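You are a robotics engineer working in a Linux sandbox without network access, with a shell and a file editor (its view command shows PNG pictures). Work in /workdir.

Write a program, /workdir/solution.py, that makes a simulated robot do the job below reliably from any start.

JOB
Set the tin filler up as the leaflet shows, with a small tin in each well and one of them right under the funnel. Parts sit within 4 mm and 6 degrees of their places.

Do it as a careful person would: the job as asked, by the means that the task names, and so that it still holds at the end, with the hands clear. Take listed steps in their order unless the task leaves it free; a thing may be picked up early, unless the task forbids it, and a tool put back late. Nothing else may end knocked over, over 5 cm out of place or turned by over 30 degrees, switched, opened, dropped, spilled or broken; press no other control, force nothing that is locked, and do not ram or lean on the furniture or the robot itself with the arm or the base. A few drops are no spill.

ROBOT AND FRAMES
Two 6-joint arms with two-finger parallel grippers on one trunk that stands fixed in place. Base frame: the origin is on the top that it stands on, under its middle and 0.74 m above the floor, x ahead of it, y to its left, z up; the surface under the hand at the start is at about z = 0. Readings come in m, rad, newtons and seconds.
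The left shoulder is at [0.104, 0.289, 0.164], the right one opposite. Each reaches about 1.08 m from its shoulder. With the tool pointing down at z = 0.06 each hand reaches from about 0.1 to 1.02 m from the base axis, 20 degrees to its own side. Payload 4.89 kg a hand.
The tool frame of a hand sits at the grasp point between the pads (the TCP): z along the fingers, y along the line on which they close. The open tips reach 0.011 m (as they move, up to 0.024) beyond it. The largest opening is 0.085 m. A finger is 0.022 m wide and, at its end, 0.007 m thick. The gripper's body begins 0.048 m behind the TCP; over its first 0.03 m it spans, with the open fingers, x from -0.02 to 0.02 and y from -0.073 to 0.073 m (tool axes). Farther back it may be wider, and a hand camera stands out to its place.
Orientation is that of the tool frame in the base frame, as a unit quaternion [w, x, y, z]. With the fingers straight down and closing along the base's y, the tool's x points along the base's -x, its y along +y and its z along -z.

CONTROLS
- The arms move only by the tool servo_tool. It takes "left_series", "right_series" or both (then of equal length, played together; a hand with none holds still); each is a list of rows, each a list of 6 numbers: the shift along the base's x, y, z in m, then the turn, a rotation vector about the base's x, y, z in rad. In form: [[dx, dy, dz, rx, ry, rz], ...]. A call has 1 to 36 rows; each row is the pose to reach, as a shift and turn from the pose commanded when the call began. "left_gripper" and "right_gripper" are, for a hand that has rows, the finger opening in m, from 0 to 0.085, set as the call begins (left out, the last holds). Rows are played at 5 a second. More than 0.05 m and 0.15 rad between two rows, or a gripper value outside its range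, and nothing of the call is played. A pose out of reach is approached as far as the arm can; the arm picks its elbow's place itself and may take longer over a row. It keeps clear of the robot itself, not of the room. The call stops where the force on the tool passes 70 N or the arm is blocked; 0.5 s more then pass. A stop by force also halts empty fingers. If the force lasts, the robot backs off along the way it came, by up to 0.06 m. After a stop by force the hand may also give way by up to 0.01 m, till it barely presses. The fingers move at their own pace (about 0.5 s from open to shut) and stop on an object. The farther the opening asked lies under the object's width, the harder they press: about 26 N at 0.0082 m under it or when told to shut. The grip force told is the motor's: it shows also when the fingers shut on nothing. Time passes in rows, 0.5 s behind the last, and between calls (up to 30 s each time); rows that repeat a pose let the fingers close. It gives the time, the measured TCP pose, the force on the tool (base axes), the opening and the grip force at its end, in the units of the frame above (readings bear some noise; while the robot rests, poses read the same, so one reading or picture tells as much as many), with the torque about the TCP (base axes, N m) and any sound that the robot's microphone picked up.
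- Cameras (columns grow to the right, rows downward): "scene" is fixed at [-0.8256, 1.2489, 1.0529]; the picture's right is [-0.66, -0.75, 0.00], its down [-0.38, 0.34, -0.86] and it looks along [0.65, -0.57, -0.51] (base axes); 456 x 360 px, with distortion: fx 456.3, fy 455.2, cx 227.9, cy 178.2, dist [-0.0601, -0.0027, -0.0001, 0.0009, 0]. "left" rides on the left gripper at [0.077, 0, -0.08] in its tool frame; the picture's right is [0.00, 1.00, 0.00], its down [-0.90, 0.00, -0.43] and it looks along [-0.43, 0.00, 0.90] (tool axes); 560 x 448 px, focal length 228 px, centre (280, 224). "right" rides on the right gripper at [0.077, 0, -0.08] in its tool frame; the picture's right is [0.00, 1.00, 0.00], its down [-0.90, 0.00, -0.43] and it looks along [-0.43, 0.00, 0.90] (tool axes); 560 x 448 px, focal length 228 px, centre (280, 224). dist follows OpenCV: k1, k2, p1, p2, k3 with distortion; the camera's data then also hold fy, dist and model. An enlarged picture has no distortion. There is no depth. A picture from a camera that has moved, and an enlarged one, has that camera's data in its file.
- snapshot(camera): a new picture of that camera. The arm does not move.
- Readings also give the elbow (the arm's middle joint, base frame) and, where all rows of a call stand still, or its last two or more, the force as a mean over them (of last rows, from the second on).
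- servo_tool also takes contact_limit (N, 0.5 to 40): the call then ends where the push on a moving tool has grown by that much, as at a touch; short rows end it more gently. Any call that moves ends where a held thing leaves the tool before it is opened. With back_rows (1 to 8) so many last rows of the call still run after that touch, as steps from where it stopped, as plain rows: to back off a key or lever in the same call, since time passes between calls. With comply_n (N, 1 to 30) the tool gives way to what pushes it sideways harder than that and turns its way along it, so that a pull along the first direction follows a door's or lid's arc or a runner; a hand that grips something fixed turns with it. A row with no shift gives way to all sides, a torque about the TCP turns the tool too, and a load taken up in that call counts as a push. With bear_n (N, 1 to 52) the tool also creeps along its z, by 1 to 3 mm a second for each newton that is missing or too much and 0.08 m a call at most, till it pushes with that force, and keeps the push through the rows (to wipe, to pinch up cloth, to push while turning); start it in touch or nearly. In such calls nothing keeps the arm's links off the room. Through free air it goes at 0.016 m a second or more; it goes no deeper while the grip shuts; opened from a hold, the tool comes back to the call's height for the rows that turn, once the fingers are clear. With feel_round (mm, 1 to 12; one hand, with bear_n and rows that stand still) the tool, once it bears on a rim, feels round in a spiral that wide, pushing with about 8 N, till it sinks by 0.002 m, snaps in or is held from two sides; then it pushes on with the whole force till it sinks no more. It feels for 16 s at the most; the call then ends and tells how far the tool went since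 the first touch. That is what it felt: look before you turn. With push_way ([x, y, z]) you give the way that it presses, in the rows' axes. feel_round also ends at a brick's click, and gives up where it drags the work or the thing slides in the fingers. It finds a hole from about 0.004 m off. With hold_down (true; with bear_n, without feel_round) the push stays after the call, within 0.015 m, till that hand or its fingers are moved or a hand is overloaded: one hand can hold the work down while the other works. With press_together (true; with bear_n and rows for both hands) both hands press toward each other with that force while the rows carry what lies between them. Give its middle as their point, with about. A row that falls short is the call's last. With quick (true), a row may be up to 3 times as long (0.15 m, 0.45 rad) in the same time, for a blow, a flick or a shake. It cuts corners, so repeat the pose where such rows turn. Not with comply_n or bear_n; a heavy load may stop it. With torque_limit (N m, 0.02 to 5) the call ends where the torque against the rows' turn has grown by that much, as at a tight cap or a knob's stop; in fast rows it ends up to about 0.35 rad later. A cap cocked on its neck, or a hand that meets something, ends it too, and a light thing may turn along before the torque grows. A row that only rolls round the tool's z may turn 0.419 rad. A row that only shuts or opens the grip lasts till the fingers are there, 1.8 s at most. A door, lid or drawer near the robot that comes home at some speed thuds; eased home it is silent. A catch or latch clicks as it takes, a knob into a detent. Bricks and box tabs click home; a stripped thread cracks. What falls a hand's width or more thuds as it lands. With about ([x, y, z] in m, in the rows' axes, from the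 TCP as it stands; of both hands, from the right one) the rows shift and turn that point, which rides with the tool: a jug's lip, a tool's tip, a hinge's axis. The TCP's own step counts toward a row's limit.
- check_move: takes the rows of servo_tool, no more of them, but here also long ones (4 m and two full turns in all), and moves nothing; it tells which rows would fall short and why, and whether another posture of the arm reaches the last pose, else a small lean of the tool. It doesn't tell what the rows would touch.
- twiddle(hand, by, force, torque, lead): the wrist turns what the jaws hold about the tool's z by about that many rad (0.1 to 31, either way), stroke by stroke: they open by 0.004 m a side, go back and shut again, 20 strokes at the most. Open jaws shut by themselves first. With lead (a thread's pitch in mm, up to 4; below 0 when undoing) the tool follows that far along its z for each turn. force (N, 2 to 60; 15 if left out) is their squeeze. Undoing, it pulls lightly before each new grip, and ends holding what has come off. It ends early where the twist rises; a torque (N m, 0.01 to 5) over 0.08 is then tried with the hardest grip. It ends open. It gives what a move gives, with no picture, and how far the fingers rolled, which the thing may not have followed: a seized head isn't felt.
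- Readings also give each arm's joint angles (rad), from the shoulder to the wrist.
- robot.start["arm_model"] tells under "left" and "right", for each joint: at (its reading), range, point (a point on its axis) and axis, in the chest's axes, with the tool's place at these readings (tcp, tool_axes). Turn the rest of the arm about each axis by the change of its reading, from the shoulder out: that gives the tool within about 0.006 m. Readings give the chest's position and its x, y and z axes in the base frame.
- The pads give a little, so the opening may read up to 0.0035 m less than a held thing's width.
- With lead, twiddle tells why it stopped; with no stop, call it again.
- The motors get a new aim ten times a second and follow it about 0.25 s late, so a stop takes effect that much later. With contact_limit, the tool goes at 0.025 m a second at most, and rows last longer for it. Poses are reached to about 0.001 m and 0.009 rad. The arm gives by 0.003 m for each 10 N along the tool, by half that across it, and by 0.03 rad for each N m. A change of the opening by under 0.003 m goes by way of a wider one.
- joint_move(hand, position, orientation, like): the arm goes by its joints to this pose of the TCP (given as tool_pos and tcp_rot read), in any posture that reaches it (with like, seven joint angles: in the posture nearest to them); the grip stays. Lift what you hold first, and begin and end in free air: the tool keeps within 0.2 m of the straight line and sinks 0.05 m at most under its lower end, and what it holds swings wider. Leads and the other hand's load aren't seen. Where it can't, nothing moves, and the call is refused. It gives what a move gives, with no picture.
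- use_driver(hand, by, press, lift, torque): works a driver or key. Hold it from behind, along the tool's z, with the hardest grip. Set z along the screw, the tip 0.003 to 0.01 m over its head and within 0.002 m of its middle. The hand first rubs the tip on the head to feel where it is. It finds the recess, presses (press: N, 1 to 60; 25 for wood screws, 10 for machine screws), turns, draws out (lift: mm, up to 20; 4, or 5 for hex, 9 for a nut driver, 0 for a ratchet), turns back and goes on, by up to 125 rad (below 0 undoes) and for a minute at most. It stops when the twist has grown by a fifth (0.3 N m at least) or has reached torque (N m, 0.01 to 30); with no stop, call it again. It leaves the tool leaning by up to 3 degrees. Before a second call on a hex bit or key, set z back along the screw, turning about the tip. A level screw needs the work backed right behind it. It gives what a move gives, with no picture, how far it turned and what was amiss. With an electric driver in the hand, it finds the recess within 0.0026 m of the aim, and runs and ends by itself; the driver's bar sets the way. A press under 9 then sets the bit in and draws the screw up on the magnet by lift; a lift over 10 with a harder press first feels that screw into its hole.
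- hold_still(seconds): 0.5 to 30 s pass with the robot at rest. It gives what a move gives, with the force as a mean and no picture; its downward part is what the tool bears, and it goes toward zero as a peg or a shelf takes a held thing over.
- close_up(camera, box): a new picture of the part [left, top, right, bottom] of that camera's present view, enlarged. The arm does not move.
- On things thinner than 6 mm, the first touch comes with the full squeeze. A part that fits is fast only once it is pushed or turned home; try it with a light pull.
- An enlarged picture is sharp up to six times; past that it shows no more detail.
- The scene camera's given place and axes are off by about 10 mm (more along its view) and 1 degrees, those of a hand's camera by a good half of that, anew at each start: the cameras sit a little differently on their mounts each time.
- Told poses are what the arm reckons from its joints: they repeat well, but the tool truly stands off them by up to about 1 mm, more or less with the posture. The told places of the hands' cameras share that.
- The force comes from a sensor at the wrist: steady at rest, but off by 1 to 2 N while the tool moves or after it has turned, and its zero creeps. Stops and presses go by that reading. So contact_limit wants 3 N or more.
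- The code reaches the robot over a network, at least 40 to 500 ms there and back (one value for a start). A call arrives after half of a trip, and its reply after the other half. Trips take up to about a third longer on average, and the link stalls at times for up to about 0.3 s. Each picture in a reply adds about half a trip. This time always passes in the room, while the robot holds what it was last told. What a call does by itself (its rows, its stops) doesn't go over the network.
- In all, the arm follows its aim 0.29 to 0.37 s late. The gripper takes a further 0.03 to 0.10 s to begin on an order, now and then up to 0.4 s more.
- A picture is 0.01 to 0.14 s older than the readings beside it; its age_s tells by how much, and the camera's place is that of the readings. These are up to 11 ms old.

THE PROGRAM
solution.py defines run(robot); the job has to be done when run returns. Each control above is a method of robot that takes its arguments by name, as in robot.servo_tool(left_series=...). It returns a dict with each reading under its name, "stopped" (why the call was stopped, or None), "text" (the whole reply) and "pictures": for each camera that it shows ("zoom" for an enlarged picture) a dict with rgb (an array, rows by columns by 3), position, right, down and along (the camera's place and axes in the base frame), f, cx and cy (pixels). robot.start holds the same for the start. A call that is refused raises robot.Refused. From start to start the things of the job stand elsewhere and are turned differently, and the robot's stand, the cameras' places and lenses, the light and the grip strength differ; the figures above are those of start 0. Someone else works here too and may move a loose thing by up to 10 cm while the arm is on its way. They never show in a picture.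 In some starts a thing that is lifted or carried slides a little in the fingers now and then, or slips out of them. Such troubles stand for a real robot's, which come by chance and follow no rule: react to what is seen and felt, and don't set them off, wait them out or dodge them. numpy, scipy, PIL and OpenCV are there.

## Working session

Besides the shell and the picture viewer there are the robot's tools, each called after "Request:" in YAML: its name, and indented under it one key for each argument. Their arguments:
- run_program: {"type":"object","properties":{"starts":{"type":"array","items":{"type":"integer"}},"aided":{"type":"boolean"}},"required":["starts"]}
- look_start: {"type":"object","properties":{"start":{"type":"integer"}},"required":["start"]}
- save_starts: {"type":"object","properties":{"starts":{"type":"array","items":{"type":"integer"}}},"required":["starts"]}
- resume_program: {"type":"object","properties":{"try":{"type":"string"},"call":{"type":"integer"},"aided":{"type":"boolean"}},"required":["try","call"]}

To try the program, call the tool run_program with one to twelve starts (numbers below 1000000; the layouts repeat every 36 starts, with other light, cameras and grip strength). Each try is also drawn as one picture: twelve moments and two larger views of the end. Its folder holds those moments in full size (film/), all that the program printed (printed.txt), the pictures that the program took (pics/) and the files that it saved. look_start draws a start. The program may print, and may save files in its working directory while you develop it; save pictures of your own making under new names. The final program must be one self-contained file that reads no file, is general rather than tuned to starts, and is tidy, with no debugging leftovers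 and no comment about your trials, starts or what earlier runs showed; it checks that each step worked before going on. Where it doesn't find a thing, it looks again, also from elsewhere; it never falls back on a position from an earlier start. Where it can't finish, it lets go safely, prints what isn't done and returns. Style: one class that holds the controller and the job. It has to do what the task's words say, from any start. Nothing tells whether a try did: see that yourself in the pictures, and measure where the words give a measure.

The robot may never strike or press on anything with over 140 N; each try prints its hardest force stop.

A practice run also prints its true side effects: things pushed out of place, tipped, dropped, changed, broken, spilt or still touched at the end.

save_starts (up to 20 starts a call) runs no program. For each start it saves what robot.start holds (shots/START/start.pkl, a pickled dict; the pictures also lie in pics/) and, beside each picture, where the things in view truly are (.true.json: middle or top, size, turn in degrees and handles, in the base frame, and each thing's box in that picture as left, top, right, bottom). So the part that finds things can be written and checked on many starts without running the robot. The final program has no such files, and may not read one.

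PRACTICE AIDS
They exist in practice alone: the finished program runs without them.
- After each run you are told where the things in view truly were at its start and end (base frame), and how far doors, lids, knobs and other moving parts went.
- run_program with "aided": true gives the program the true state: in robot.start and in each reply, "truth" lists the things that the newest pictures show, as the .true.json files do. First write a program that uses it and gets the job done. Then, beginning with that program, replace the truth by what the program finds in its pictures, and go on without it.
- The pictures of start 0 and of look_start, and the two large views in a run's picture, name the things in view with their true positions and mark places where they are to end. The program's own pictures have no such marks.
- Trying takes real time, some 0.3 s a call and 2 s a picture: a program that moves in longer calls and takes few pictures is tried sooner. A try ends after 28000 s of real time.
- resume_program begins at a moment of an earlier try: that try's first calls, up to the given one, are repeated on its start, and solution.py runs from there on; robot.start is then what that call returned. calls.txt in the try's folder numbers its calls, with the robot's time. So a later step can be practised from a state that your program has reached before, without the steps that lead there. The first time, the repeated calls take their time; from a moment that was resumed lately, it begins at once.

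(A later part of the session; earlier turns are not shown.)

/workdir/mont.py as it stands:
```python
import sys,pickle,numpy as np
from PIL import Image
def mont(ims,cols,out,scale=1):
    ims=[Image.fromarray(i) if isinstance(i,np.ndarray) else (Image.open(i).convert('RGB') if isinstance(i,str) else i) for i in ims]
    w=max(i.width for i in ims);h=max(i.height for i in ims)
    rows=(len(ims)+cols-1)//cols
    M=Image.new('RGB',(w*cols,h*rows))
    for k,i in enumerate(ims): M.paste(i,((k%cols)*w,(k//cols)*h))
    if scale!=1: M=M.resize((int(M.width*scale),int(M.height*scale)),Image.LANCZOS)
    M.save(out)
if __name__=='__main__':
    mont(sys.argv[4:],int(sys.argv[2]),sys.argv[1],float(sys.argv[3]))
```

View /workdir/v/a.png

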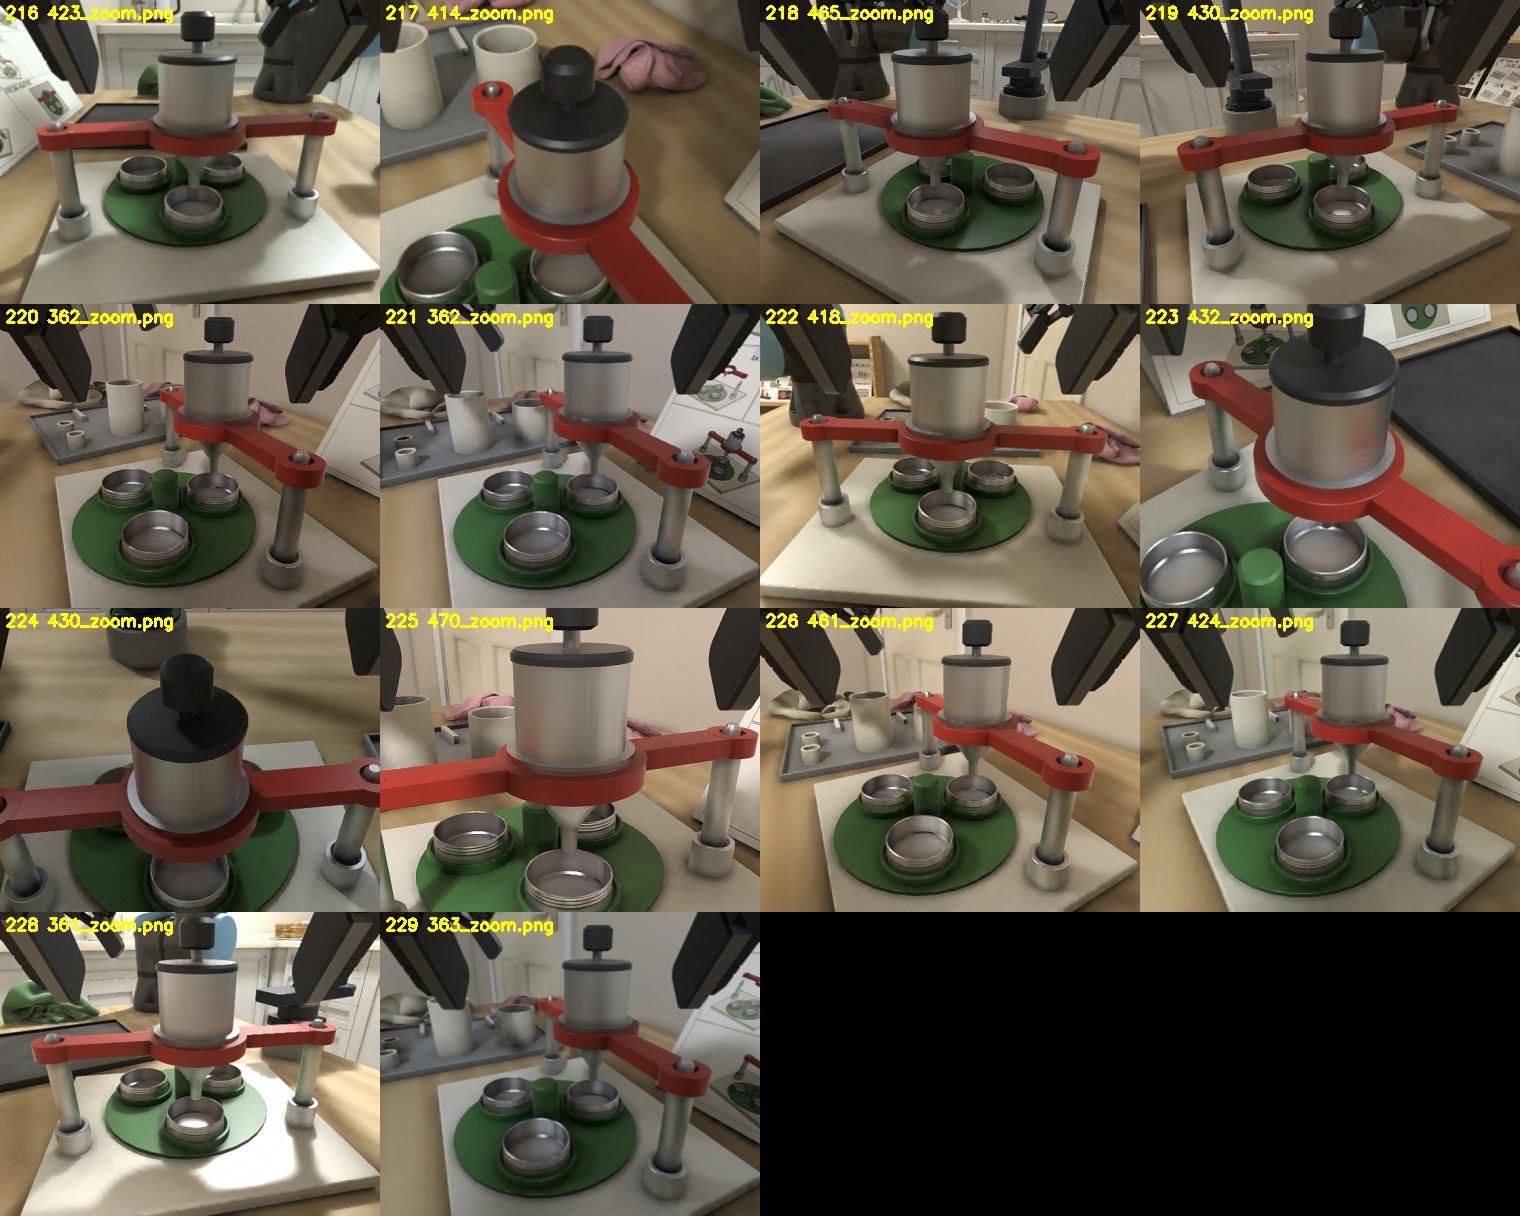

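Request:
run_program:
  starts: [230,231,232,233,234,235,236]

```text
start 230: the program ran to its end; ended at 838 s after 356 calls; force stops 0; side effects: none; picture: runs/026_start230/film.png
truly, at the start (base frame, m): filler base middle [0.319, -0.023, 0.018], turned -89.0 degrees; turntable middle [0.415, -0.295, 0.028], turned -65.0 degrees; small tin middle [0.124, -0.253, 0.01], turned 146.0 degrees; small tin middle [0.273, -0.295, 0.015], turned -90.0 degrees; small tin middle [0.273, -0.367, 0.015], turned -90.0 degrees; filler post middle [0.277, 0.284, 0.056], turned -88.0 degrees; filler post middle [0.278, 0.224, 0.056], turned -88.0 degrees; funnel bridge middle [0.366, 0.36, 0.023], turned -4.0 degrees; dropping funnel middle [0.508, 0.156, 0.029], turned 16.0 degrees; plunger middle [0.06, 0.214, 0.029], turned 71.0 degrees; filler leaflet middle [0.646, -0.23, 0.133], turned -89.0 degrees; black parts tray middle [0.365, -0.295, 0.006], turned -90.0 degrees; green face cloth middle [0.33, -0.525, 0.031], its own corners [[0.356, -0.48, 0.003], [0.256, -0.492, 0.003], [0.268, -0.575, 0.003], [0.434, -0.518, 0.005]], 18% lying open; pink sock middle [0.615, 0.209, 0.016], its own corners (two of the hem, then the upper outer ends) [[0.684, 0.198, 0.01], [0.577, 0.189, 0.049], [0.658, 0.207, 0.002], [0.659, 0.152, 0.009]], the middle of its top edge [0.611, 0.253, 0.001], 40% lying open; grey parts tray middle [0.386, 0.302, 0.045], turned -88.0 degrees; pink sock middle [0.547, 0.502, 0.011], its own corners (two of the hem, then the upper outer ends) [[0.469, 0.464, 0.003], [0.572, 0.498, 0.019], [0.566, 0.484, 0.002], [0.55, 0.504, 0.001]], the middle of its top edge [0.549, 0.582, 0.005], 45% lying open
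truly, at the end (base frame, m): filler base middle [0.319, -0.023, 0.018], turned -89.0 degrees; turntable middle [0.301, -0.024, 0.037], turned 30.0 degrees; small tin middle [0.351, -0.024, 0.028], turned 177.0 degrees; small tin middle [0.277, -0.067, 0.028], turned -74.0 degrees; small tin middle [0.276, 0.019, 0.028], turned -30.0 degrees; filler post middle [0.353, -0.128, 0.065], turned -124.0 degrees; filler post middle [0.35, 0.082, 0.065], turned -100.0 degrees; funnel bridge middle [0.351, -0.023, 0.104], turned -89.0 degrees; dropping funnel middle [0.351, -0.023, 0.105], turned -44.0 degrees; plunger middle [0.351, -0.023, 0.132], turned 46.0 degrees
The tin filler is set up.

start 231: the program ran to its end; ended at 826 s after 355 calls; force stops 0; side effects: none; picture: runs/026_start231/film.png
truly, at the start (base frame, m): filler base middle [0.348, 0.095, 0.018], turned 89.0 degrees; turntable middle [0.417, -0.181, 0.028], turned -65.0 degrees; small tin middle [0.152, -0.09, 0.01], turned 169.0 degrees; small tin middle [0.123, -0.24, 0.01], turned 45.0 degrees; filler post middle [0.255, 0.37, 0.056], turned -90.0 degrees; filler post middle [0.255, 0.31, 0.056], turned -90.0 degrees; funnel bridge middle [0.365, 0.455, 0.023], turned 0.0 degrees; dropping funnel middle [0.557, 0.367, 0.027], turned -70.0 degrees; plunger middle [0.35, 0.335, 0.065], turned -90.0 degrees; filler leaflet middle [0.64, -0.105, 0.133], turned -90.0 degrees; pink sock middle [0.615, 0.308, 0.016], its own corners (two of the hem, then the upper outer ends) [[0.685, 0.297, 0.01], [0.577, 0.288, 0.049], [0.658, 0.307, 0.002], [0.659, 0.252, 0.009]], the middle of its top edge [0.611, 0.352, 0.001], 41% lying open; pink sock middle [0.547, 0.601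, 0.011], its own corners (two of the hem, then the upper outer ends) [[0.469, 0.563, 0.003], [0.573, 0.598, 0.019], [0.566, 0.584, 0.002], [0.55, 0.603, 0.001]], the middle of its top edge [0.549, 0.682, 0.005], 45% lying open; grey parts tray middle [0.365, 0.385, 0.045], turned -90.0 degrees; black parts tray middle [0.367, -0.181, 0.006], turned -90.0 degrees; cream muslin middle [0.33, 0.604, 0.017], its own corners [[0.439, 0.57, 0.001], [0.339, 0.588, 0.001], [0.252, 0.687, 0.002], [0.359, 0.556, 0.051]], 24% lying open
truly, at the end (base frame, m): filler base middle [0.348, 0.095, 0.018], turned 89.0 degrees; turntable middle [0.366, 0.094, 0.037], turned -31.0 degrees; small tin middle [0.391, 0.051, 0.028], turned -62.0 degrees; small tin middle [0.317, 0.095, 0.028], turned -162.0 degrees; small tin middle [0.392, 0.137, 0.028], turned 89.0 degrees; filler post middle [0.314, -0.009, 0.065], turned -84.0 degrees; filler post middle [0.319, 0.2, 0.065], turned -110.0 degrees; funnel bridge middle [0.316, 0.095, 0.104], turned -91.0 degrees; dropping funnel middle [0.317, 0.096, 0.105], turned 131.0 degrees; plunger middle [0.317, 0.096, 0.132], turned 107.0 degrees
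Setback: a plunger slipped out of the fingers
The tin filler is set up.

start 232: the program ran to its end; ended at 1223 s after 453 calls; force stops 0; side effects: none; picture: runs/026_start232/film.png
truly, at the start (base frame, m): filler base middle [0.407, 0.008, 0.018], turned -92.0 degrees; turntable middle [0.424, -0.275, 0.028], turned -164.0 degrees; small tin middle [0.12, -0.236, 0.01], turned -75.0 degrees; filler post middle [0.267, 0.287, 0.056], turned -90.0 degrees; filler post middle [0.268, 0.227, 0.056], turned -90.0 degrees; funnel bridge middle [0.377, 0.373, 0.023], turned 0.0 degrees; dropping funnel middle [0.391, 0.171, 0.034], turned -35.0 degrees; plunger middle [0.164, 0.278, 0.029], turned -120.0 degrees; filler leaflet middle [0.64, -0.205, 0.133], turned -90.0 degrees; pink sock middle [0.615, 0.208, 0.016], its own corners (two of the hem, then the upper outer ends) [[0.684, 0.198, 0.01], [0.577, 0.188, 0.049], [0.658, 0.207, 0.002], [0.659, 0.152, 0.009]], the middle of its top edge [0.611, 0.252, 0.001], 40% lying open; black parts tray middle [0.365, -0.295, 0.006], turned -90.0 degrees; grey parts tray middle [0.377, 0.303, 0.045], turned -90.0 degrees; pink sock middle [0.547, 0.501, 0.011], its own corners (two of the hem, then the upper outer ends) [[0.469, 0.463, 0.003], [0.573, 0.498, 0.019], [0.566, 0.484, 0.002], [0.55, 0.503, 0.001]], the middle of its top edge [0.549, 0.582, 0.005], 45% lying open
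truly, at the end (base frame, m): filler base middle [0.407, 0.008, 0.018], turned -92.0 degrees; turntable middle [0.39, 0.009, 0.037], turned -92.0 degrees; small tin middle [0.364, -0.033, 0.028], turned 81.0 degrees; small tin middle [0.366, 0.053, 0.028], turned -33.0 degrees; small tin middle [0.44, 0.007, 0.028], turned 162.0 degrees; filler post middle [0.435, -0.097, 0.065], turned -124.0 degrees; filler post middle [0.443, 0.112, 0.065], turned -100.0 degrees; funnel bridge middle [0.439, 0.007, 0.104], turned -92.0 degrees; dropping funnel middle [0.439, 0.007, 0.105], turned 172.0 degrees; plunger middle [0.439, 0.007, 0.132], turned 83.0 degrees
Setback: a plunger has been moved
Setback: a plunger lies askew in the fingers
The tin filler is set up.

start 233: the program ran to its end; ended at 881 s after 351 calls; force stops 0; side effects: none; picture: runs/026_start233/film.png
truly, at the start (base frame, m): filler base middle [0.362, 0.097, 0.018], turned -93.0 degrees; turntable middle [0.412, -0.206, 0.028], turned -61.0 degrees; small tin middle [0.193, -0.04, 0.01], turned 110.0 degrees; small tin middle [0.27, -0.215, 0.015], turned -86.0 degrees; small tin middle [0.107, -0.277, 0.01], turned -171.0 degrees; filler post middle [0.261, 0.384, 0.056], turned -86.0 degrees; filler post middle [0.265, 0.325, 0.056], turned -86.0 degrees; funnel bridge middle [0.298, 0.47, 0.018], turned -177.0 degrees; dropping funnel middle [0.463, 0.364, 0.06], turned -86.0 degrees; filler leaflet middle [0.644, -0.098, 0.133], turned -91.0 degrees; pink sock middle [0.547, 0.601, 0.011], its own corners (two of the hem, then the upper outer ends) [[0.469, 0.563, 0.003], [0.573, 0.598, 0.019], [0.566, 0.584, 0.002], [0.55, 0.603, 0.001]], the middle of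 its top edge [0.549, 0.682, 0.005], 45% lying open; pink sock middle [0.615, 0.308, 0.016], its own corners (two of the hem, then the upper outer ends) [[0.684, 0.298, 0.01], [0.577, 0.288, 0.049], [0.658, 0.307, 0.002], [0.659, 0.252, 0.009]], the middle of its top edge [0.611, 0.352, 0.001], 40% lying open; grey parts tray middle [0.37, 0.407, 0.045], turned -86.0 degrees; black parts tray middle [0.362, -0.209, 0.006], turned -86.0 degrees; cream muslin middle [0.33, 0.604, 0.017], its own corners [[0.439, 0.57, 0.001], [0.339, 0.588, 0.001], [0.252, 0.687, 0.002], [0.359, 0.556, 0.051]], 24% lying open
truly, at the end (base frame, m): filler base middle [0.362, 0.097, 0.018], turned -93.0 degrees; turntable middle [0.345, 0.098, 0.037], turned 27.0 degrees; small tin middle [0.318, 0.056, 0.028], turned 137.0 degrees; small tin middle [0.395, 0.095, 0.028], turned -60.0 degrees; small tin middle [0.323, 0.142, 0.028], turned -84.0 degrees; filler post middle [0.389, -0.01, 0.065], turned -130.0 degrees; filler post middle [0.4, 0.2, 0.065], turned -102.0 degrees; funnel bridge middle [0.394, 0.095, 0.104], turned -93.0 degrees; dropping funnel middle [0.394, 0.095, 0.105], turned -128.0 degrees; plunger middle [0.394, 0.095, 0.132], turned -33.0 degrees
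The tin filler is set up.

start 234: the program ran to its end; ended at 813 s after 320 calls; force stops 0; side effects: none; picture: runs/026_start234/film.png
truly, at the start (base frame, m): filler base middle [0.226, 0.095, 0.018], turned -159.0 degrees; turntable middle [0.415, -0.195, 0.028], turned -65.0 degrees; small tin middle [0.273, -0.123, 0.015], turned -90.0 degrees; small tin middle [0.17, -0.221, 0.01], turned 132.0 degrees; filler post middle [0.255, 0.37, 0.056], turned -90.0 degrees; filler post middle [0.255, 0.31, 0.056], turned -90.0 degrees; funnel bridge middle [0.365, 0.455, 0.023], turned 0.0 degrees; dropping funnel middle [0.506, 0.29, 0.058], turned 10.0 degrees; plunger middle [0.442, 0.097, 0.029], turned 175.0 degrees; grey parts tray middle [0.365, 0.385, 0.045], turned -90.0 degrees; filler leaflet middle [0.64, -0.105, 0.133], turned -90.0 degrees; pink sock middle [0.615, 0.308, 0.016], its own corners (two of the hem, then the upper outer ends) [[0.684, 0.298, 0.01], [0.577, 0.288, 0.049], [0.658, 0.307, 0.002], [0.659, 0.252, 0.009]], the middle of its top edge [0.611, 0.352, 0.001], 40% lying open; pink sock middle [0.547, 0.601, 0.011], its own corners (two of the hem, then the upper outer ends) [[0.469, 0.563, 0.003], [0.573, 0.598, 0.019], [0.566, 0.584, 0.002], [0.55, 0.603, 0.001]], the middle of its top edge [0.549, 0.682, 0.005], 45% lying open; cream muslin middle [0.33, 0.604, 0.017], its own corners [[0.439, 0.57, 0.001], [0.339, 0.588, 0.001], [0.252, 0.687, 0.002], [0.359, 0.556, 0.051]], 24% lying open; black parts tray middle [0.365, -0.195, 0.006], turned -90.0 degrees
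truly, at the end (base frame, m): filler base middle [0.226, 0.095, 0.018], turned -159.0 degrees; turntable middle [0.219, 0.112, 0.037], turned -39.0 degrees; small tin middle [0.237, 0.065, 0.028], turned -84.0 degrees; small tin middle [0.252, 0.151, 0.028], turned -84.0 degrees; small tin middle [0.17, 0.119, 0.028], turned 154.0 degrees; filler post middle [0.139, 0.028, 0.065], turned -147.0 degrees; filler post middle [0.336, 0.103, 0.065], turned -104.0 degrees; funnel bridge middle [0.237, 0.065, 0.104], turned 21.0 degrees; dropping funnel middle [0.237, 0.065, 0.105], turned -29.0 degrees; plunger middle [0.237, 0.065, 0.132], turned -24.0 degrees
The tin filler is set up.

start 235: the program ran to its end; ended at 768 s after 339 calls; force stops 0; side effects: none; picture: runs/026_start235/film.png
truly, at the start (base frame, m): filler base middle [0.257, 0.111, 0.018], turned 177.0 degrees; turntable middle [0.415, -0.195, 0.028], turned -65.0 degrees; small tin middle [0.273, -0.123, 0.015], turned -90.0 degrees; small tin middle [0.118, -0.098, 0.01], turned -94.0 degrees; small tin middle [0.086, -0.235, 0.01], turned -86.0 degrees; filler post middle [0.286, 0.381, 0.056], turned -88.0 degrees; filler post middle [0.288, 0.321, 0.056], turned -88.0 degrees; funnel bridge middle [0.293, 0.47, 0.021], turned -164.0 degrees; dropping funnel middle [0.487, 0.354, 0.06], turned -88.0 degrees; plunger middle [0.479, 0.206, 0.029], turned -96.0 degrees; filler leaflet middle [0.64, -0.105, 0.133], turned -90.0 degrees; pink sock middle [0.547, 0.601, 0.011], its own corners (two of the hem, then the upper outer ends) [[0.469, 0.563, 0.003], [0.573, 0.598, 0.019], [0.566, 0.584, 0.002], [0.55, 0.603, 0.001]], the middle of its top edge [0.549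, 0.682, 0.005], 45% lying open; pink sock middle [0.615, 0.308, 0.016], its own corners (two of the hem, then the upper outer ends) [[0.684, 0.298, 0.01], [0.577, 0.288, 0.049], [0.658, 0.307, 0.002], [0.659, 0.252, 0.009]], the middle of its top edge [0.611, 0.352, 0.001], 40% lying open; grey parts tray middle [0.395, 0.4, 0.045], turned -88.0 degrees; cream muslin middle [0.33, 0.604, 0.017], its own corners [[0.439, 0.57, 0.001], [0.339, 0.588, 0.001], [0.252, 0.687, 0.002], [0.359, 0.556, 0.051]], 24% lying open; door lever middle [0.772, 0.811, 0.281], turned to -0.0 degrees (shut 0.0, open 40.0)
truly, at the end (base frame, m): filler base middle [0.257, 0.111, 0.018], turned 177.0 degrees; turntable middle [0.258, 0.128, 0.037], turned -63.0 degrees; small tin middle [0.256, 0.078, 0.028], turned -78.0 degrees; small tin middle [0.303, 0.151, 0.028], turned -53.0 degrees; small tin middle [0.216, 0.155, 0.028], turned -40.0 degrees; filler post middle [0.151, 0.083, 0.065], turned -153.0 degrees; filler post middle [0.36, 0.073, 0.065], turned -116.0 degrees; funnel bridge middle [0.255, 0.078, 0.104], turned 178.0 degrees; dropping funnel middle [0.255, 0.078, 0.105], turned -137.0 degrees; plunger middle [0.255, 0.078, 0.132], turned 128.0 degrees
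truly, parts that move: door lever turns from 0 (shut) to 40 (open) degrees: -0 at the start, -0 to -0 on the way, -0 at the end
The tin filler is set up.

start 236: the program ran to its end; ended at 760 s after 321 calls; force stops 0; side effects: none; picture: runs/026_start236/film.png
truly, at the start (base frame, m): filler base middle [0.208, 0.075, 0.018], turned -5.0 degrees; turntable middle [0.412, -0.21, 0.028], turned 10.0 degrees; small tin middle [0.273, -0.123, 0.015], turned -90.0 degrees; small tin middle [0.273, -0.267, 0.015], turned -90.0 degrees; filler post middle [0.255, 0.37, 0.056], turned -90.0 degrees; filler post middle [0.255, 0.31, 0.056], turned -90.0 degrees; funnel bridge middle [0.365, 0.455, 0.023], turned 0.0 degrees; dropping funnel middle [0.462, 0.246, 0.053], turned 44.0 degrees; plunger middle [0.303, 0.311, 0.024], turned 15.0 degrees; filler leaflet middle [0.641, -0.077, 0.133], turned -89.0 degrees; pink sock middle [0.615, 0.308, 0.016], its own corners (two of the hem, then the upper outer ends) [[0.684, 0.298, 0.01], [0.577, 0.288, 0.049], [0.658, 0.307, 0.002], [0.659, 0.252, 0.009]], the middle of its top edge [0.611, 0.352, 0.001], 40% lying open; black parts tray middle [0.365, -0.195, 0.006], turned -90.0 degrees; grey parts tray middle [0.365, 0.385, 0.045], turned -90.0 degrees; pink sock middle [0.547, 0.601, 0.011], its own corners (two of the hem, then the upper outer ends) [[0.469, 0.563, 0.003], [0.573, 0.598, 0.019], [0.566, 0.584, 0.002], [0.55, 0.603, 0.001]], the middle of its top edge [0.549, 0.682, 0.005], 45% lying open; green face cloth middle [0.329, -0.425, 0.031], its own corners [[0.356, -0.38, 0.003], [0.256, -0.392, 0.003], [0.268, -0.475, 0.003], [0.434, -0.418, 0.005]], 18% lying open
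truly, at the end (base frame, m): filler base middle [0.208, 0.075, 0.018], turned -5.0 degrees; turntable middle [0.207, 0.057, 0.037], turned -5.0 degrees; small tin middle [0.247, 0.028, 0.028], turned -80.0 degrees; small tin middle [0.161, 0.035, 0.028], turned -32.0 degrees; small tin middle [0.21, 0.106, 0.028], turned -65.0 degrees; filler post middle [0.106, 0.115, 0.065], turned -164.0 degrees; filler post middle [0.316, 0.099, 0.065], turned -109.0 degrees; funnel bridge middle [0.211, 0.107, 0.104], turned -5.0 degrees; dropping funnel middle [0.211, 0.107, 0.105], turned 10.0 degrees; plunger middle [0.211, 0.107, 0.132], turned -25.0 degrees
The tin filler is set up.
```

Request:
run_program:
  starts: [237,238,239,240,241,242,243]

```text
start 237: the program ran to its end; ended at 870 s after 353 calls; force stops 0; side effects: none; picture: runs/027_start237/film.png
truly, at the start (base frame, m): filler base middle [0.359, 0.092, 0.018], turned -86.0 degrees; turntable middle [0.415, -0.195, 0.028], turned -65.0 degrees; small tin middle [0.18, 0.008, 0.01], turned -174.0 degrees; small tin middle [0.154, -0.266, 0.01], turned 100.0 degrees; small tin middle [0.273, -0.267, 0.015], turned -90.0 degrees; filler post middle [0.282, 0.387, 0.056], turned -88.0 degrees; filler post middle [0.284, 0.327, 0.056], turned -88.0 degrees; funnel bridge middle [0.389, 0.476, 0.023], turned 2.0 degrees; dropping funnel middle [0.483, 0.359, 0.06], turned -88.0 degrees; filler leaflet middle [0.647, -0.104, 0.133], turned -89.0 degrees; pink sock middle [0.547, 0.601, 0.011], its own corners (two of the hem, then the upper outer ends) [[0.469, 0.563, 0.003], [0.573, 0.598, 0.019], [0.566, 0.584, 0.002], [0.55, 0.603, 0.001]], the middle of its top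 edge [0.549, 0.682, 0.005], 45% lying open; door lever middle [0.772, 0.811, 0.281], turned to -0.0 degrees (shut 0.0, open 40.0); black parts tray middle [0.365, -0.195, 0.006], turned -90.0 degrees; grey parts tray middle [0.391, 0.406, 0.045], turned -88.0 degrees; cream muslin middle [0.33, 0.604, 0.017], its own corners [[0.439, 0.57, 0.001], [0.339, 0.588, 0.001], [0.252, 0.687, 0.002], [0.359, 0.556, 0.051]], 24% lying open; pink sock middle [0.615, 0.308, 0.016], its own corners (two of the hem, then the upper outer ends) [[0.684, 0.298, 0.01], [0.577, 0.288, 0.049], [0.658, 0.307, 0.002], [0.659, 0.252, 0.009]], the middle of its top edge [0.611, 0.352, 0.001], 40% lying open
truly, at the end (base frame, m): filler base middle [0.359, 0.092, 0.018], turned -86.0 degrees; turntable middle [0.341, 0.091, 0.037], turned -86.0 degrees; small tin middle [0.32, 0.046, 0.028], turned -155.0 degrees; small tin middle [0.314, 0.132, 0.028], turned 149.0 degrees; small tin middle [0.391, 0.095, 0.028], turned -56.0 degrees; filler post middle [0.399, -0.01, 0.065], turned -145.0 degrees; filler post middle [0.383, 0.2, 0.065], turned -100.0 degrees; funnel bridge middle [0.392, 0.095, 0.104], turned -85.0 degrees; dropping funnel middle [0.391, 0.095, 0.105], turned -121.0 degrees; plunger middle [0.391, 0.095, 0.132], turned -160.0 degrees
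truly, parts that move: door lever turns from 0 (shut) to 40 (open) degrees: -0 at the start, -0 to -0 on the way, -0 at the end
The tin filler is set up.

start 238: the program ran to its end; ended at 848 s after 393 calls; force stops 0; side effects: none; picture: runs/027_start238/film.png
truly, at the start (base frame, m): filler base middle [0.391, -0.03, 0.018], turned -179.0 degrees; turntable middle [0.429, -0.336, 0.028], turned 86.0 degrees; small tin middle [0.146, -0.202, 0.01], turned -65.0 degrees; small tin middle [0.171, -0.3, 0.01], turned -158.0 degrees; filler post middle [0.275, 0.224, 0.056], turned -92.0 degrees; funnel bridge middle [0.39, 0.365, 0.023], turned -2.0 degrees; dropping funnel middle [0.484, 0.152, 0.053], turned -58.0 degrees; plunger middle [0.371, 0.245, 0.065], turned -92.0 degrees; pink sock middle [0.615, 0.208, 0.016], its own corners (two of the hem, then the upper outer ends) [[0.684, 0.198, 0.01], [0.577, 0.188, 0.049], [0.658, 0.207, 0.002], [0.659, 0.152, 0.009]], the middle of its top edge [0.611, 0.252, 0.001], 40% lying open; filler leaflet middle [0.64, -0.205, 0.133], turned -90.0 degrees; grey parts tray middle [0.388, 0.295, 0.045], turned -92.0 degrees; black parts tray middle [0.374, -0.311, 0.006], turned -88.0 degrees
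truly, at the end (base frame, m): filler base middle [0.391, -0.03, 0.018], turned -179.0 degrees; turntable middle [0.39, -0.012, 0.037], turned -179.0 degrees; small tin middle [0.347, 0.012, 0.028], turned -34.0 degrees; small tin middle [0.434, 0.014, 0.028], turned -127.0 degrees; small tin middle [0.39, -0.062, 0.028], turned -17.0 degrees; filler post middle [0.497, -0.06, 0.065], turned -125.0 degrees; filler post middle [0.287, -0.064, 0.065], turned -118.0 degrees; funnel bridge middle [0.391, -0.061, 0.104], turned 1.0 degrees; dropping funnel middle [0.392, -0.062, 0.105], turned -86.0 degrees; plunger middle [0.392, -0.062, 0.132], turned -125.0 degrees
Setback: a tin has been moved
The tin filler is set up.

start 239: the program ran to its end; ended at 2134 s after 994 calls; force stops 0; side effects: none; picture: runs/027_start239/film.png
truly, at the start (base frame, m): filler base middle [0.4, -0.01, 0.018], turned -91.0 degrees; turntable middle [0.415, -0.295, 0.028], turned -65.0 degrees; small tin middle [0.174, -0.182, 0.01], turned 133.0 degrees; small tin middle [0.273, -0.295, 0.015], turned -90.0 degrees; small tin middle [0.161, -0.338, 0.01], turned -157.0 degrees; filler post middle [0.255, 0.27, 0.056], turned -90.0 degrees; filler post middle [0.255, 0.21, 0.056], turned -90.0 degrees; funnel bridge middle [0.365, 0.355, 0.023], turned 0.0 degrees; dropping funnel middle [0.496, 0.179, 0.058], turned 78.0 degrees; filler leaflet middle [0.649, -0.217, 0.133], turned -90.0 degrees; pink sock middle [0.615, 0.208, 0.016], its own corners (two of the hem, then the upper outer ends) [[0.684, 0.198, 0.01], [0.577, 0.188, 0.049], [0.658, 0.207, 0.002], [0.659, 0.152, 0.009]], the middle of its top edge [0.611, 0.252, 0.001], 40% lying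 open; black parts tray middle [0.365, -0.295, 0.006], turned -90.0 degrees; grey parts tray middle [0.365, 0.285, 0.045], turned -90.0 degrees; green face cloth middle [0.329, -0.525, 0.031], its own corners [[0.356, -0.48, 0.003], [0.256, -0.492, 0.003], [0.268, -0.575, 0.003], [0.434, -0.518, 0.005]], 18% lying open
truly, at the end (base frame, m): filler base middle [0.4, -0.01, 0.018], turned -91.0 degrees; turntable middle [0.382, -0.009, 0.037], turned 29.0 degrees; small tin middle [0.357, -0.052, 0.028], turned 162.0 degrees; small tin middle [0.433, -0.008, 0.028], turned -75.0 degrees; small tin middle [0.359, 0.034, 0.028], turned -98.0 degrees; filler post middle [0.43, -0.115, 0.065], turned 15.0 degrees; filler post middle [0.434, 0.094, 0.065], turned -111.0 degrees; funnel bridge middle [0.364, 0.389, 0.021], turned 8.0 degrees; dropping funnel middle [0.496, 0.179, 0.058], turned 78.0 degrees; plunger middle [0.165, 0.282, 0.029], turned -77.0 degrees
Setback: a tin has been moved
Setback: a post slipped out of the fingers
Setback: a post does not go into its place
Setback: a post is not where it was
Setback: a bridge does not go into its place
Setback: a bridge is not where it was
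Setback: a bridge does not go into its place
Setback: a bridge is not where it was
Setback: a bridge does not go into its place
Setback: a bridge is not where it was
Setback: a bridge slipped out of the fingers
Setback: a bridge does not go into its place
Setback: a bridge slipped out of the fingers
Setback: a bridge does not go into its place
Setback: a bridge is not where it was
Setback: a bridge does not go into its place
Not in place: bridge, funnel, plunger

start 240: the program ran to its end; ended at 1121 s after 489 calls; force stops 0; side effects: none; picture: runs/027_start240/film.png
truly, at the start (base frame, m): filler base middle [0.304, -0.028, 0.018], turned 174.0 degrees; turntable middle [0.417, -0.327, 0.028], turned -66.0 degrees; small tin middle [0.247, -0.326, 0.015], turned -100.0 degrees; small tin middle [0.274, -0.396, 0.015], turned -91.0 degrees; filler post middle [0.281, 0.274, 0.056], turned -93.0 degrees; filler post middle [0.278, 0.214, 0.056], turned -93.0 degrees; funnel bridge middle [0.337, 0.374, 0.021], turned 176.0 degrees; dropping funnel middle [0.439, 0.131, 0.029], turned 166.0 degrees; plunger middle [0.084, 0.262, 0.029], turned -119.0 degrees; filler leaflet middle [0.643, -0.22, 0.133], turned -91.0 degrees; pink sock middle [0.615, 0.208, 0.016], its own corners (two of the hem, then the upper outer ends) [[0.684, 0.198, 0.01], [0.577, 0.188, 0.049], [0.658, 0.207, 0.002], [0.659, 0.152, 0.009]], the middle of its top edge [0.611, 0.252, 0.001], 40% lying open; black parts tray middle [0.367, -0.326, 0.006], turned -91.0 degrees; grey parts tray middle [0.392, 0.283, 0.045], turned -93.0 degrees; green face cloth middle [0.329, -0.525, 0.031], its own corners [[0.356, -0.48, 0.003], [0.256, -0.492, 0.003],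 [0.268, -0.575, 0.003], [0.434, -0.518, 0.005]], 18% lying open
truly, at the end (base frame, m): filler base middle [0.304, -0.028, 0.018], turned 174.0 degrees; turntable middle [0.306, -0.01, 0.037], turned -66.0 degrees; small tin middle [0.301, -0.059, 0.028], turned -53.0 degrees; small tin middle [0.352, 0.01, 0.028], turned -75.0 degrees; small tin middle [0.266, 0.02, 0.028], turned -15.0 degrees; filler post middle [0.197, -0.048, 0.065], turned -107.0 degrees; filler post middle [0.405, -0.071, 0.065], turned -122.0 degrees; funnel bridge middle [0.3, -0.059, 0.104], turned 174.0 degrees; dropping funnel middle [0.301, -0.059, 0.105], turned 99.0 degrees; plunger middle [0.301, -0.06, 0.132], turned -114.0 degrees
Setback: a turntable slipped out of the fingers
Setback: a tin has been moved
Setback: a plunger slipped out of the fingers
The tin filler is set up.

start 241: the program ran to its end; ended at 758 s after 379 calls; force stops 0; side effects: none; picture: runs/027_start241/film.png
truly, at the start (base frame, m): filler base middle [0.289, 0.117, 0.018], turned 87.0 degrees; turntable middle [0.415, -0.237, 0.028], turned -84.0 degrees; small tin middle [0.275, -0.217, 0.015], turned -94.0 degrees; small tin middle [0.27, -0.289, 0.015], turned -94.0 degrees; filler post middle [0.263, 0.383, 0.056], turned -92.0 degrees; filler post middle [0.261, 0.323, 0.056], turned -92.0 degrees; funnel bridge middle [0.376, 0.464, 0.023], turned -2.0 degrees; dropping funnel middle [0.51, 0.28, 0.058], turned -10.0 degrees; plunger middle [0.478, 0.172, 0.029], turned 65.0 degrees; filler leaflet middle [0.64, -0.105, 0.133], turned -90.0 degrees; pink sock middle [0.615, 0.308, 0.016], its own corners (two of the hem, then the upper outer ends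) [[0.684, 0.298, 0.01], [0.577, 0.288, 0.049], [0.658, 0.307, 0.002], [0.659, 0.252, 0.009]], the middle of its top edge [0.611, 0.352, 0.001], 40% lying open; pink sock middle [0.547, 0.601, 0.011], its own corners (two of the hem, then the upper outer ends) [[0.469, 0.563, 0.003], [0.573, 0.598, 0.019], [0.566, 0.584, 0.002], [0.55, 0.603, 0.001]], the middle of its top edge [0.549, 0.682, 0.005], 45% lying open; grey parts tray middle [0.373, 0.394, 0.045], turned -92.0 degrees; black parts tray middle [0.366, -0.223, 0.006], turned -94.0 degrees
truly, at the end (base frame, m): filler base middle [0.289, 0.117, 0.018], turned 87.0 degrees; turntable middle [0.307, 0.116, 0.037], turned -33.0 degrees; small tin middle [0.33, 0.072, 0.028], turned 99.0 degrees; small tin middle [0.335, 0.158, 0.028], turned -48.0 degrees; small tin middle [0.258, 0.119, 0.028], turned -66.0 degrees; filler post middle [0.252, 0.014, 0.065], turned -155.0 degrees; filler post middle [0.262, 0.224, 0.065], turned -107.0 degrees; funnel bridge middle [0.257, 0.119, 0.104], turned -93.0 degrees; dropping funnel middle [0.258, 0.119, 0.105], turned -48.0 degrees; plunger middle [0.257, 0.118, 0.132], turned 115.0 degrees
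Setback: a tin does not go into its place
The tin filler is set up.

start 242: the program ran to its end; ended at 919 s after 415 calls; force stops 0; side effects: none; picture: runs/027_start242/film.png
truly, at the start (base frame, m): filler base middle [0.284, 0.003, 0.018], turned -98.0 degrees; turntable middle [0.434, -0.292, 0.028], turned -90.0 degrees; small tin middle [0.18, -0.183, 0.01], turned 90.0 degrees; small tin middle [0.304, -0.318, 0.015], turned 7.0 degrees; filler post middle [0.255, 0.27, 0.056], turned -90.0 degrees; filler post middle [0.255, 0.21, 0.056], turned -90.0 degrees; funnel bridge middle [0.407, 0.32, 0.02], turned 12.0 degrees; dropping funnel middle [0.546, 0.051, 0.053], turned -57.0 degrees; plunger middle [0.215, 0.262, 0.022], turned 134.0 degrees; filler leaflet middle [0.641, -0.22, 0.133], turned -89.0 degrees; pink sock middle [0.615, 0.208, 0.016], its own corners (two of the hem, then the upper outer ends) [[0.684, 0.198, 0.01], [0.577, 0.188, 0.049], [0.658, 0.207, 0.002], [0.659, 0.152, 0.009]], the middle of its top edge [0.611, 0.252, 0.001], 40% lying open; grey parts tray middle [0.365, 0.285, 0.045], turned -90.0 degrees; black parts tray middle [0.373, -0.316, 0.006], turned -91.0 degrees
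truly, at the end (base frame, m): filler base middle [0.284, 0.003, 0.018], turned -98.0 degrees; turntable middle [0.266, 0.006, 0.037], turned -98.0 degrees; small tin middle [0.236, -0.034, 0.028], turned 96.0 degrees; small tin middle [0.316, -0.001, 0.028], turned 17.0 degrees; small tin middle [0.248, 0.052, 0.028], turned 162.0 degrees; filler post middle [0.302, -0.105, 0.065], turned -116.0 degrees; filler post middle [0.331, 0.103, 0.065], turned -108.0 degrees; funnel bridge middle [0.317, -0.001, 0.104], turned 82.0 degrees; dropping funnel middle [0.316, -0.001, 0.105], turned -68.0 degrees; plunger middle [0.317, -0.001, 0.132], turned 24.0 degrees
Setback: a tin slipped out of the fingers
Setback: a tin has been moved
The tin filler is set up.

start 243: the program ran to its end; ended at 943 s after 392 calls; force stops 0; side effects: none; picture: runs/027_start243/film.png
truly, at the start (base frame, m): filler base middle [0.355, 0.095, 0.018], turned -90.0 degrees; turntable middle [0.415, -0.195, 0.028], turned -65.0 degrees; small tin middle [0.157, -0.165, 0.01], turned 158.0 degrees; small tin middle [0.273, -0.195, 0.015], turned -90.0 degrees; small tin middle [0.176, -0.263, 0.01], turned 171.0 degrees; filler post middle [0.251, 0.401, 0.056], turned -93.0 degrees; filler post middle [0.249, 0.341, 0.056], turned -93.0 degrees; funnel bridge middle [0.365, 0.481, 0.023], turned -3.0 degrees; dropping funnel middle [0.45, 0.357, 0.06], turned -93.0 degrees; plunger middle [0.149, 0.072, 0.029], turned -36.0 degrees; filler leaflet middle [0.64, -0.105, 0.133], turned -90.0 degrees; pink sock middle [0.615, 0.308, 0.016], its own corners (two of the hem, then the upper outer ends) [[0.684, 0.298, 0.01], [0.577, 0.288, 0.049], [0.658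, 0.307, 0.002], [0.659, 0.252, 0.009]], the middle of its top edge [0.611, 0.352, 0.001], 40% lying open; grey parts tray middle [0.362, 0.411, 0.045], turned -93.0 degrees; black parts tray middle [0.365, -0.195, 0.006], turned -90.0 degrees; pink sock middle [0.547, 0.601, 0.011], its own corners (two of the hem, then the upper outer ends) [[0.469, 0.563, 0.003], [0.573, 0.598, 0.019], [0.566, 0.584, 0.002], [0.55, 0.603, 0.001]], the middle of its top edge [0.549, 0.682, 0.005], 45% lying open; cream muslin middle [0.33, 0.604, 0.017], its own corners [[0.439, 0.57, 0.001], [0.339, 0.588, 0.001], [0.252, 0.687, 0.002], [0.359, 0.556, 0.051]], 24% lying open
truly, at the end (base frame, m): filler base middle [0.355, 0.095, 0.018], turned -90.0 degrees; turntable middle [0.337, 0.095, 0.037], turned -90.0 degrees; small tin middle [0.387, 0.095, 0.028], turned -157.0 degrees; small tin middle [0.313, 0.052, 0.028], turned -76.0 degrees; small tin middle [0.313, 0.139, 0.028], turned -145.0 degrees; filler post middle [0.387, -0.01, 0.065], turned 114.0 degrees; filler post middle [0.387, 0.2, 0.065], turned -119.0 degrees; funnel bridge middle [0.387, 0.095, 0.104], turned -90.0 degrees; dropping funnel middle [0.387, 0.095, 0.105], turned -128.0 degrees; plunger middle [0.387, 0.095, 0.132], turned -13.0 degrees
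Setback: a bridge slipped out of the fingers
Setback: a bridge slipped out of the fingers
The tin filler is set up.
```

```bash
cd /workdir && cat > pics.py <<'EOF'
import sys,glob,cv2,numpy as np
r=glob.glob(f'runs/{sys.argv[1]}')[0]; fs=sorted(glob.glob(r+'/pics/*.png'),key=lambda f:int(f.split('/')[-1].split('_')[0]))
a,b,st=map(int,sys.argv[2:5]); w=int(sys.argv[5]) if len(sys.argv)>5 else 380; n=1520//w
ims=[]
for f in [f for f in fs if a<=int(f.split('/')[-1].split('_')[0])<=b][::st]:
    im=cv2.resize(cv2.imread(f)[::-1,::-1],(w,int(w*.8)),interpolation=cv2.INTER_AREA)
    cv2.putText(im,f.split('/')[-1][:-4],(5,18),0,0.55,(0,255,255),2); ims.append(im)
while len(ims)%n: ims.append(0*ims[0])
cv2.imwrite('v/a.png',np.vstack([np.hstack(ims[i:i+n]) for i in range(0,len(ims),n)])); print(len(ims),fs[-1])
EOF
python3 pics.py 027_start239 280 480 5 300
```

```text
20 runs/027_start239/pics/1039_zoom.png
```

View /workdir/v/a.png

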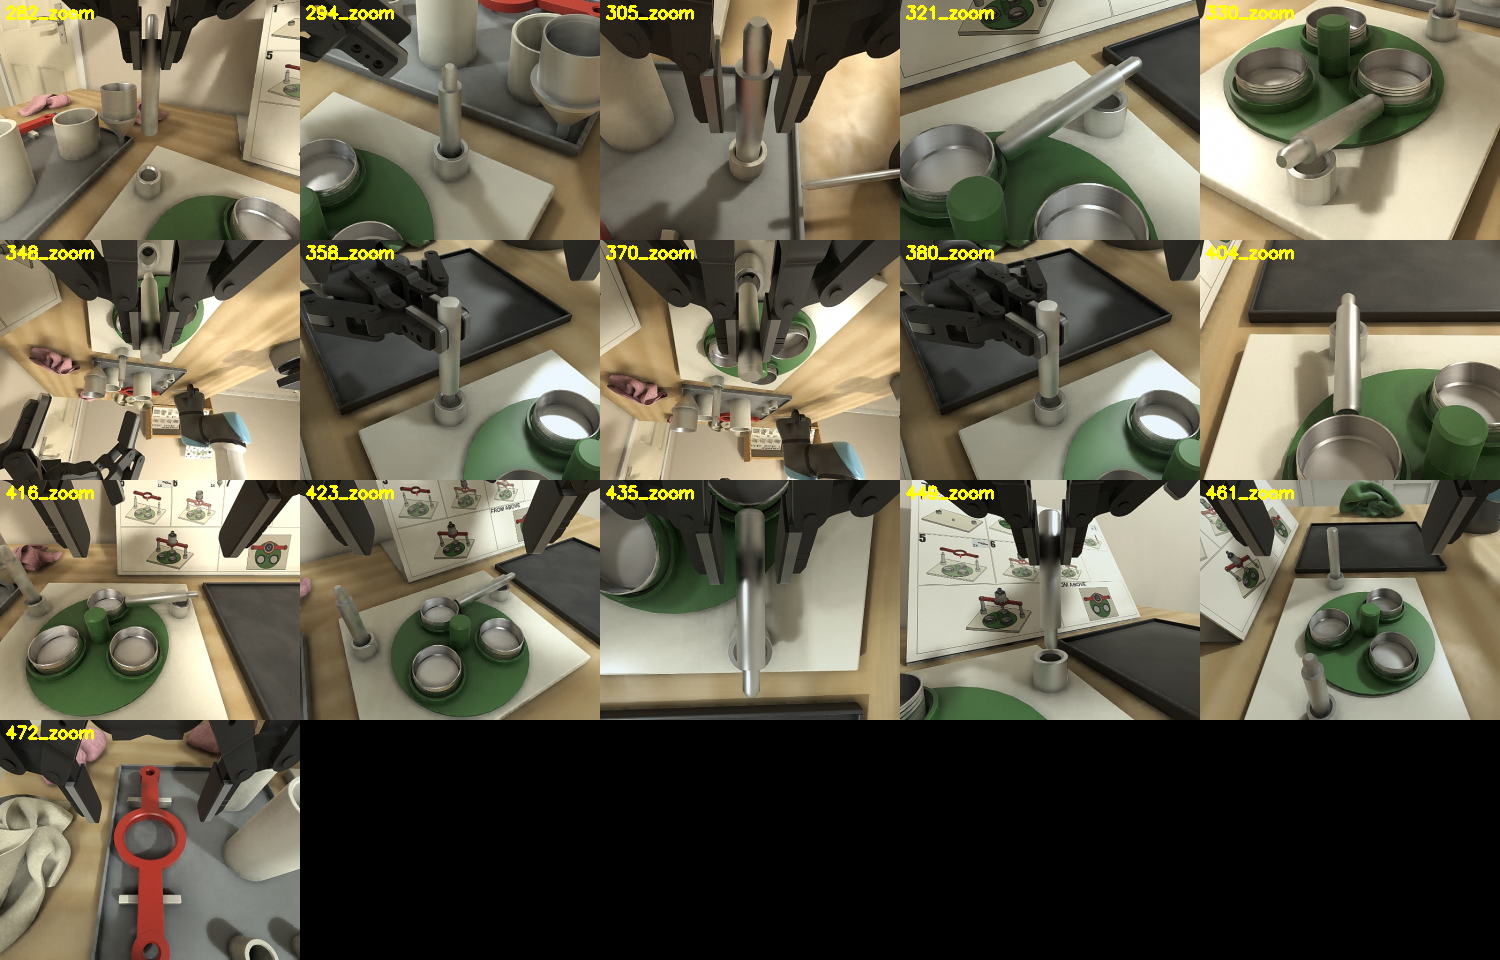

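```bash
cd /workdir && cat dv.py; cat runs/027_start239/pics/330_zoom.json | head -c 700; echo; grep -h "refit post" runs/0{1,2}*/trace.txt | wc -l; grep -E "refit post.*T[0-9.]+/(([5-9][0-9])|(1[0-9][0-9]))" runs/0{1,2}*/trace.txt | cut -c1-150 | sed 's/moved.*err/err/' | head -20; grep -n -E "^(27[0-9]|28[0-9]) " runs/027_start239/calls.txt | cut -d: -f2 | tr '\n' ';'; ls runs/027_start239/pics/*.png | sed 's/.*\///' | sort -n | head -5 | tr '\n' ' '
```

```text
import pickle,time,glob,os,sys
from PIL import Image
for f in sorted(glob.glob('/workdir/src/*.py')): exec(compile(open(f).read(),f,'exec')) if os.path.basename(f)<'f' else None
exec(compile(''.join(open(f).read() for f in sorted(glob.glob('/workdir/src/[f-z]*.py'))),'ctl','exec'))
from mont import mont
np.set_printoptions(precision=4,suppress=True,linewidth=170)
KN={'filler base':'base','turntable':'turntable','small tin':'tin','filler post':'post','funnel bridge':'bridge','dropping funnel':'funnel','plunger':'plunger','grey parts tray':'grey tray','black parts tray':'black tray','filler leaflet':'leaflet'}
def draw(view,things,scale=1):
    im=cv2.resize(view.rgb,None,fx=scale,fy=scale,interpolation=cv2.INTER_CUBIC)
    for t in things:
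        m=edge_matches(view,t.form,t.pose,0.001,without(things,t),2000)
        if m is None: continue
        for p,a in zip(m.pixels,agreement(m)):
            cv2.circle(im,tuple((((p+.5)*scale-.5)*16).round().astype(int)),10,(0,255,255) if a>0.4 else (255,0,255),-1,cv2.LINE_AA,4)
    return im[::-1,::-1].copy()
def load(s,run='006'):
    D=pickle.load(open(glob.glob(f'runs/{run}_start{s}/log.pkl')[0],'rb')); V=[]
    for l in D['log']:
        V.append(make_view(l['hand'],l['pic'],np.zeros(9),np.r_[l['balls'],MAST_BALLS])); V[-1].rgb=l['pic']['rgb']
    return V,D['truth']
def evec(t,truth):
    c=middle_of(t); cs=[x for x in truth if KN.get(x['name'])==t.kind]
    if not cs: return None
    x=min(cs,key=lambda x:np.linalg.norm(c-x['centre'])); return ((c-x['centre'])*1000).round(1)
class Run:
    """views and state of a harness run: Run('007_start0').view(n), .state(n)"""
    def __init__(s,name): s.dir='/workdir/runs/'+name; s.D=pickle.load(open(s.dir+'/log.pkl','rb')); s.V=s.D['views']
    def view(s,n,fix=None):
        l=s.V[n]; files=[f for f in sorted(glob.glob(s.dir+'/pics/*.png')) if not os.path.basename(f).startswith('000')]
        rgb=np.asarray(Image.open(files[sorted(s.V).index(n)]).convert('RGB'))
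        v=make_view(l['hand'],np.delete(l['now'][l['hand']+'_joint angles'],2),{**l['pic'],'rgb':rgb},np.r_[l['fix'] if fix is None else fix,np.zeros(6)][:15],l['balls']); v.rgb=rgb; v.n=n; return v
    def things(s,n): return [make_thing(k,p) for k,p in s.V[n]['things']]
    def state(s,n):
        l=s.V[n]; x=TinFiller(Fake(l['now'])); x.things=s.things(n); x.fixes={h:np.r_[f,np.zeros(6)][:15] for h,f in l['fixes'].items()}
        for h,o in l['held'].items():
            if o: x.held[h]=Record(thing=min(x.kit(o[0]),key=lambda t:np.linalg.norm(t.pose-x.tool(h)@o[1])),grip=o[1],width=o[2])
        return x
class Fake:
    class Refused(Exception): pass
    def __init__(s,start): s.start=start; s.now=dict(start); s.t=0; s.calls=0; s.minw={h:0 for h in HANDS}
    def servo_tool(s,**kw):
        h='left' if 'left_series' in kw else 'right'; rows=np.array(kw[h+'_series']); assert len(rows)<=36
        d=np.diff(np.r_[np.zeros((1,6)),rows],axis=0); assert np.linalg.norm(d[:,:3],axis=1).max()<0.05 and np.linalg.norm(d[:,3:],axis=1).max()<0.15
        T=pose(s.now[h+'_tool_pos'],Rotation.from_quat(np.roll(s.now[h+'_tcp_rot'],-1)).as_matrix()); T=stepped(T,rows[-1])
        s.now=dict(s.now); s.now[h+'_tool_pos']=T[:3,3]; s.now[h+'_tcp_rot']=np.roll(Rotation.from_matrix(T[:3,:3]).as_quat(),1); s.t+=len(rows)/5+0.5; s.calls+=1
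        s.now[h+'_joint angles']=np.insert(arm_joints(h,T)[0],2,0); s.now['stopped']=None
        if h+'_gripper' in kw: s.now[h+'_width']=max(kw[h+'_gripper'],s.minw[h])
        return s.now
{"position": [0.5212, -0.2309, 0.1944], "right": [-0.8665, -0.4992, 0.0028], "down": [-0.3279, 0.5735, 0.7508], "along": [-0.3764, 0.6496, -0.6606], "f": 716.1, "cx": 302.0, "cy": 208.3, "age_s": 0.032}
489
runs/010_start3/trace.txt:[421 980s c229] refit post [417, 419, 421] sup 0.01 share 2.90 err[-74.  130.1  12.7] T79.0/90
runs/010_start3/trace.txt:[424 987s c230] refit post [422, 424] sup 0.07 share 1.92 err[-108.6  144.6   27.3] T75.0/90
runs/010_start3/trace.txt:[426 993s c231] refit post [422, 424, 426] sup 0.05 share 2.91 err[-109.5  143.4   26.1] T71.8/90
runs/010_start3/trace.txt:[476 1102s c360] refit post [474, 476] sup 0.48 share 1.93 err[-0.1  0.5  0. ] T89.9/90
runs/010_start3/trace.txt:[522 1210s c383] refit post [520, 522] sup 0.48 share 1.93 err[-0.4  0.4  0.3] T90.1/90
runs/010_start3/trace.txt:[546 1269s c389] refit post [545, 546] sup 0.35 share 1.88 err[0.4 0.6 0.6] T90.3/90
runs/010_start3/trace.txt:[551 1280s c390] refit post [548, 551] sup 0.36 share 1.93 err[-0.3  1.2  0. ] T90.2/90
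270 618.9 s servo_tool;271 618.9 s close_up;272 620.0 s servo_tool;273 621.6 s servo_tool;274 625.8 s servo_tool;275 631.0 s servo_tool;276 636.9 s servo_tool;277 637.0 s close_up;278 641.6 s servo_tool;279 641.6 s close_up;280 646.9 s servo_tool;281 647.0 s close_up;282 651.5 s servo_tool;283 651.5 s close_up;284 664.3 s servo_tool;285 664.4 s close_up;286 667.2 s servo_tool;287 667.2 s close_up;288 668.3 s close_up;289 672.7 s servo_tool;000_left.png 000_right.png 000_scene.png 004_left.png 005_zoom.png 
```

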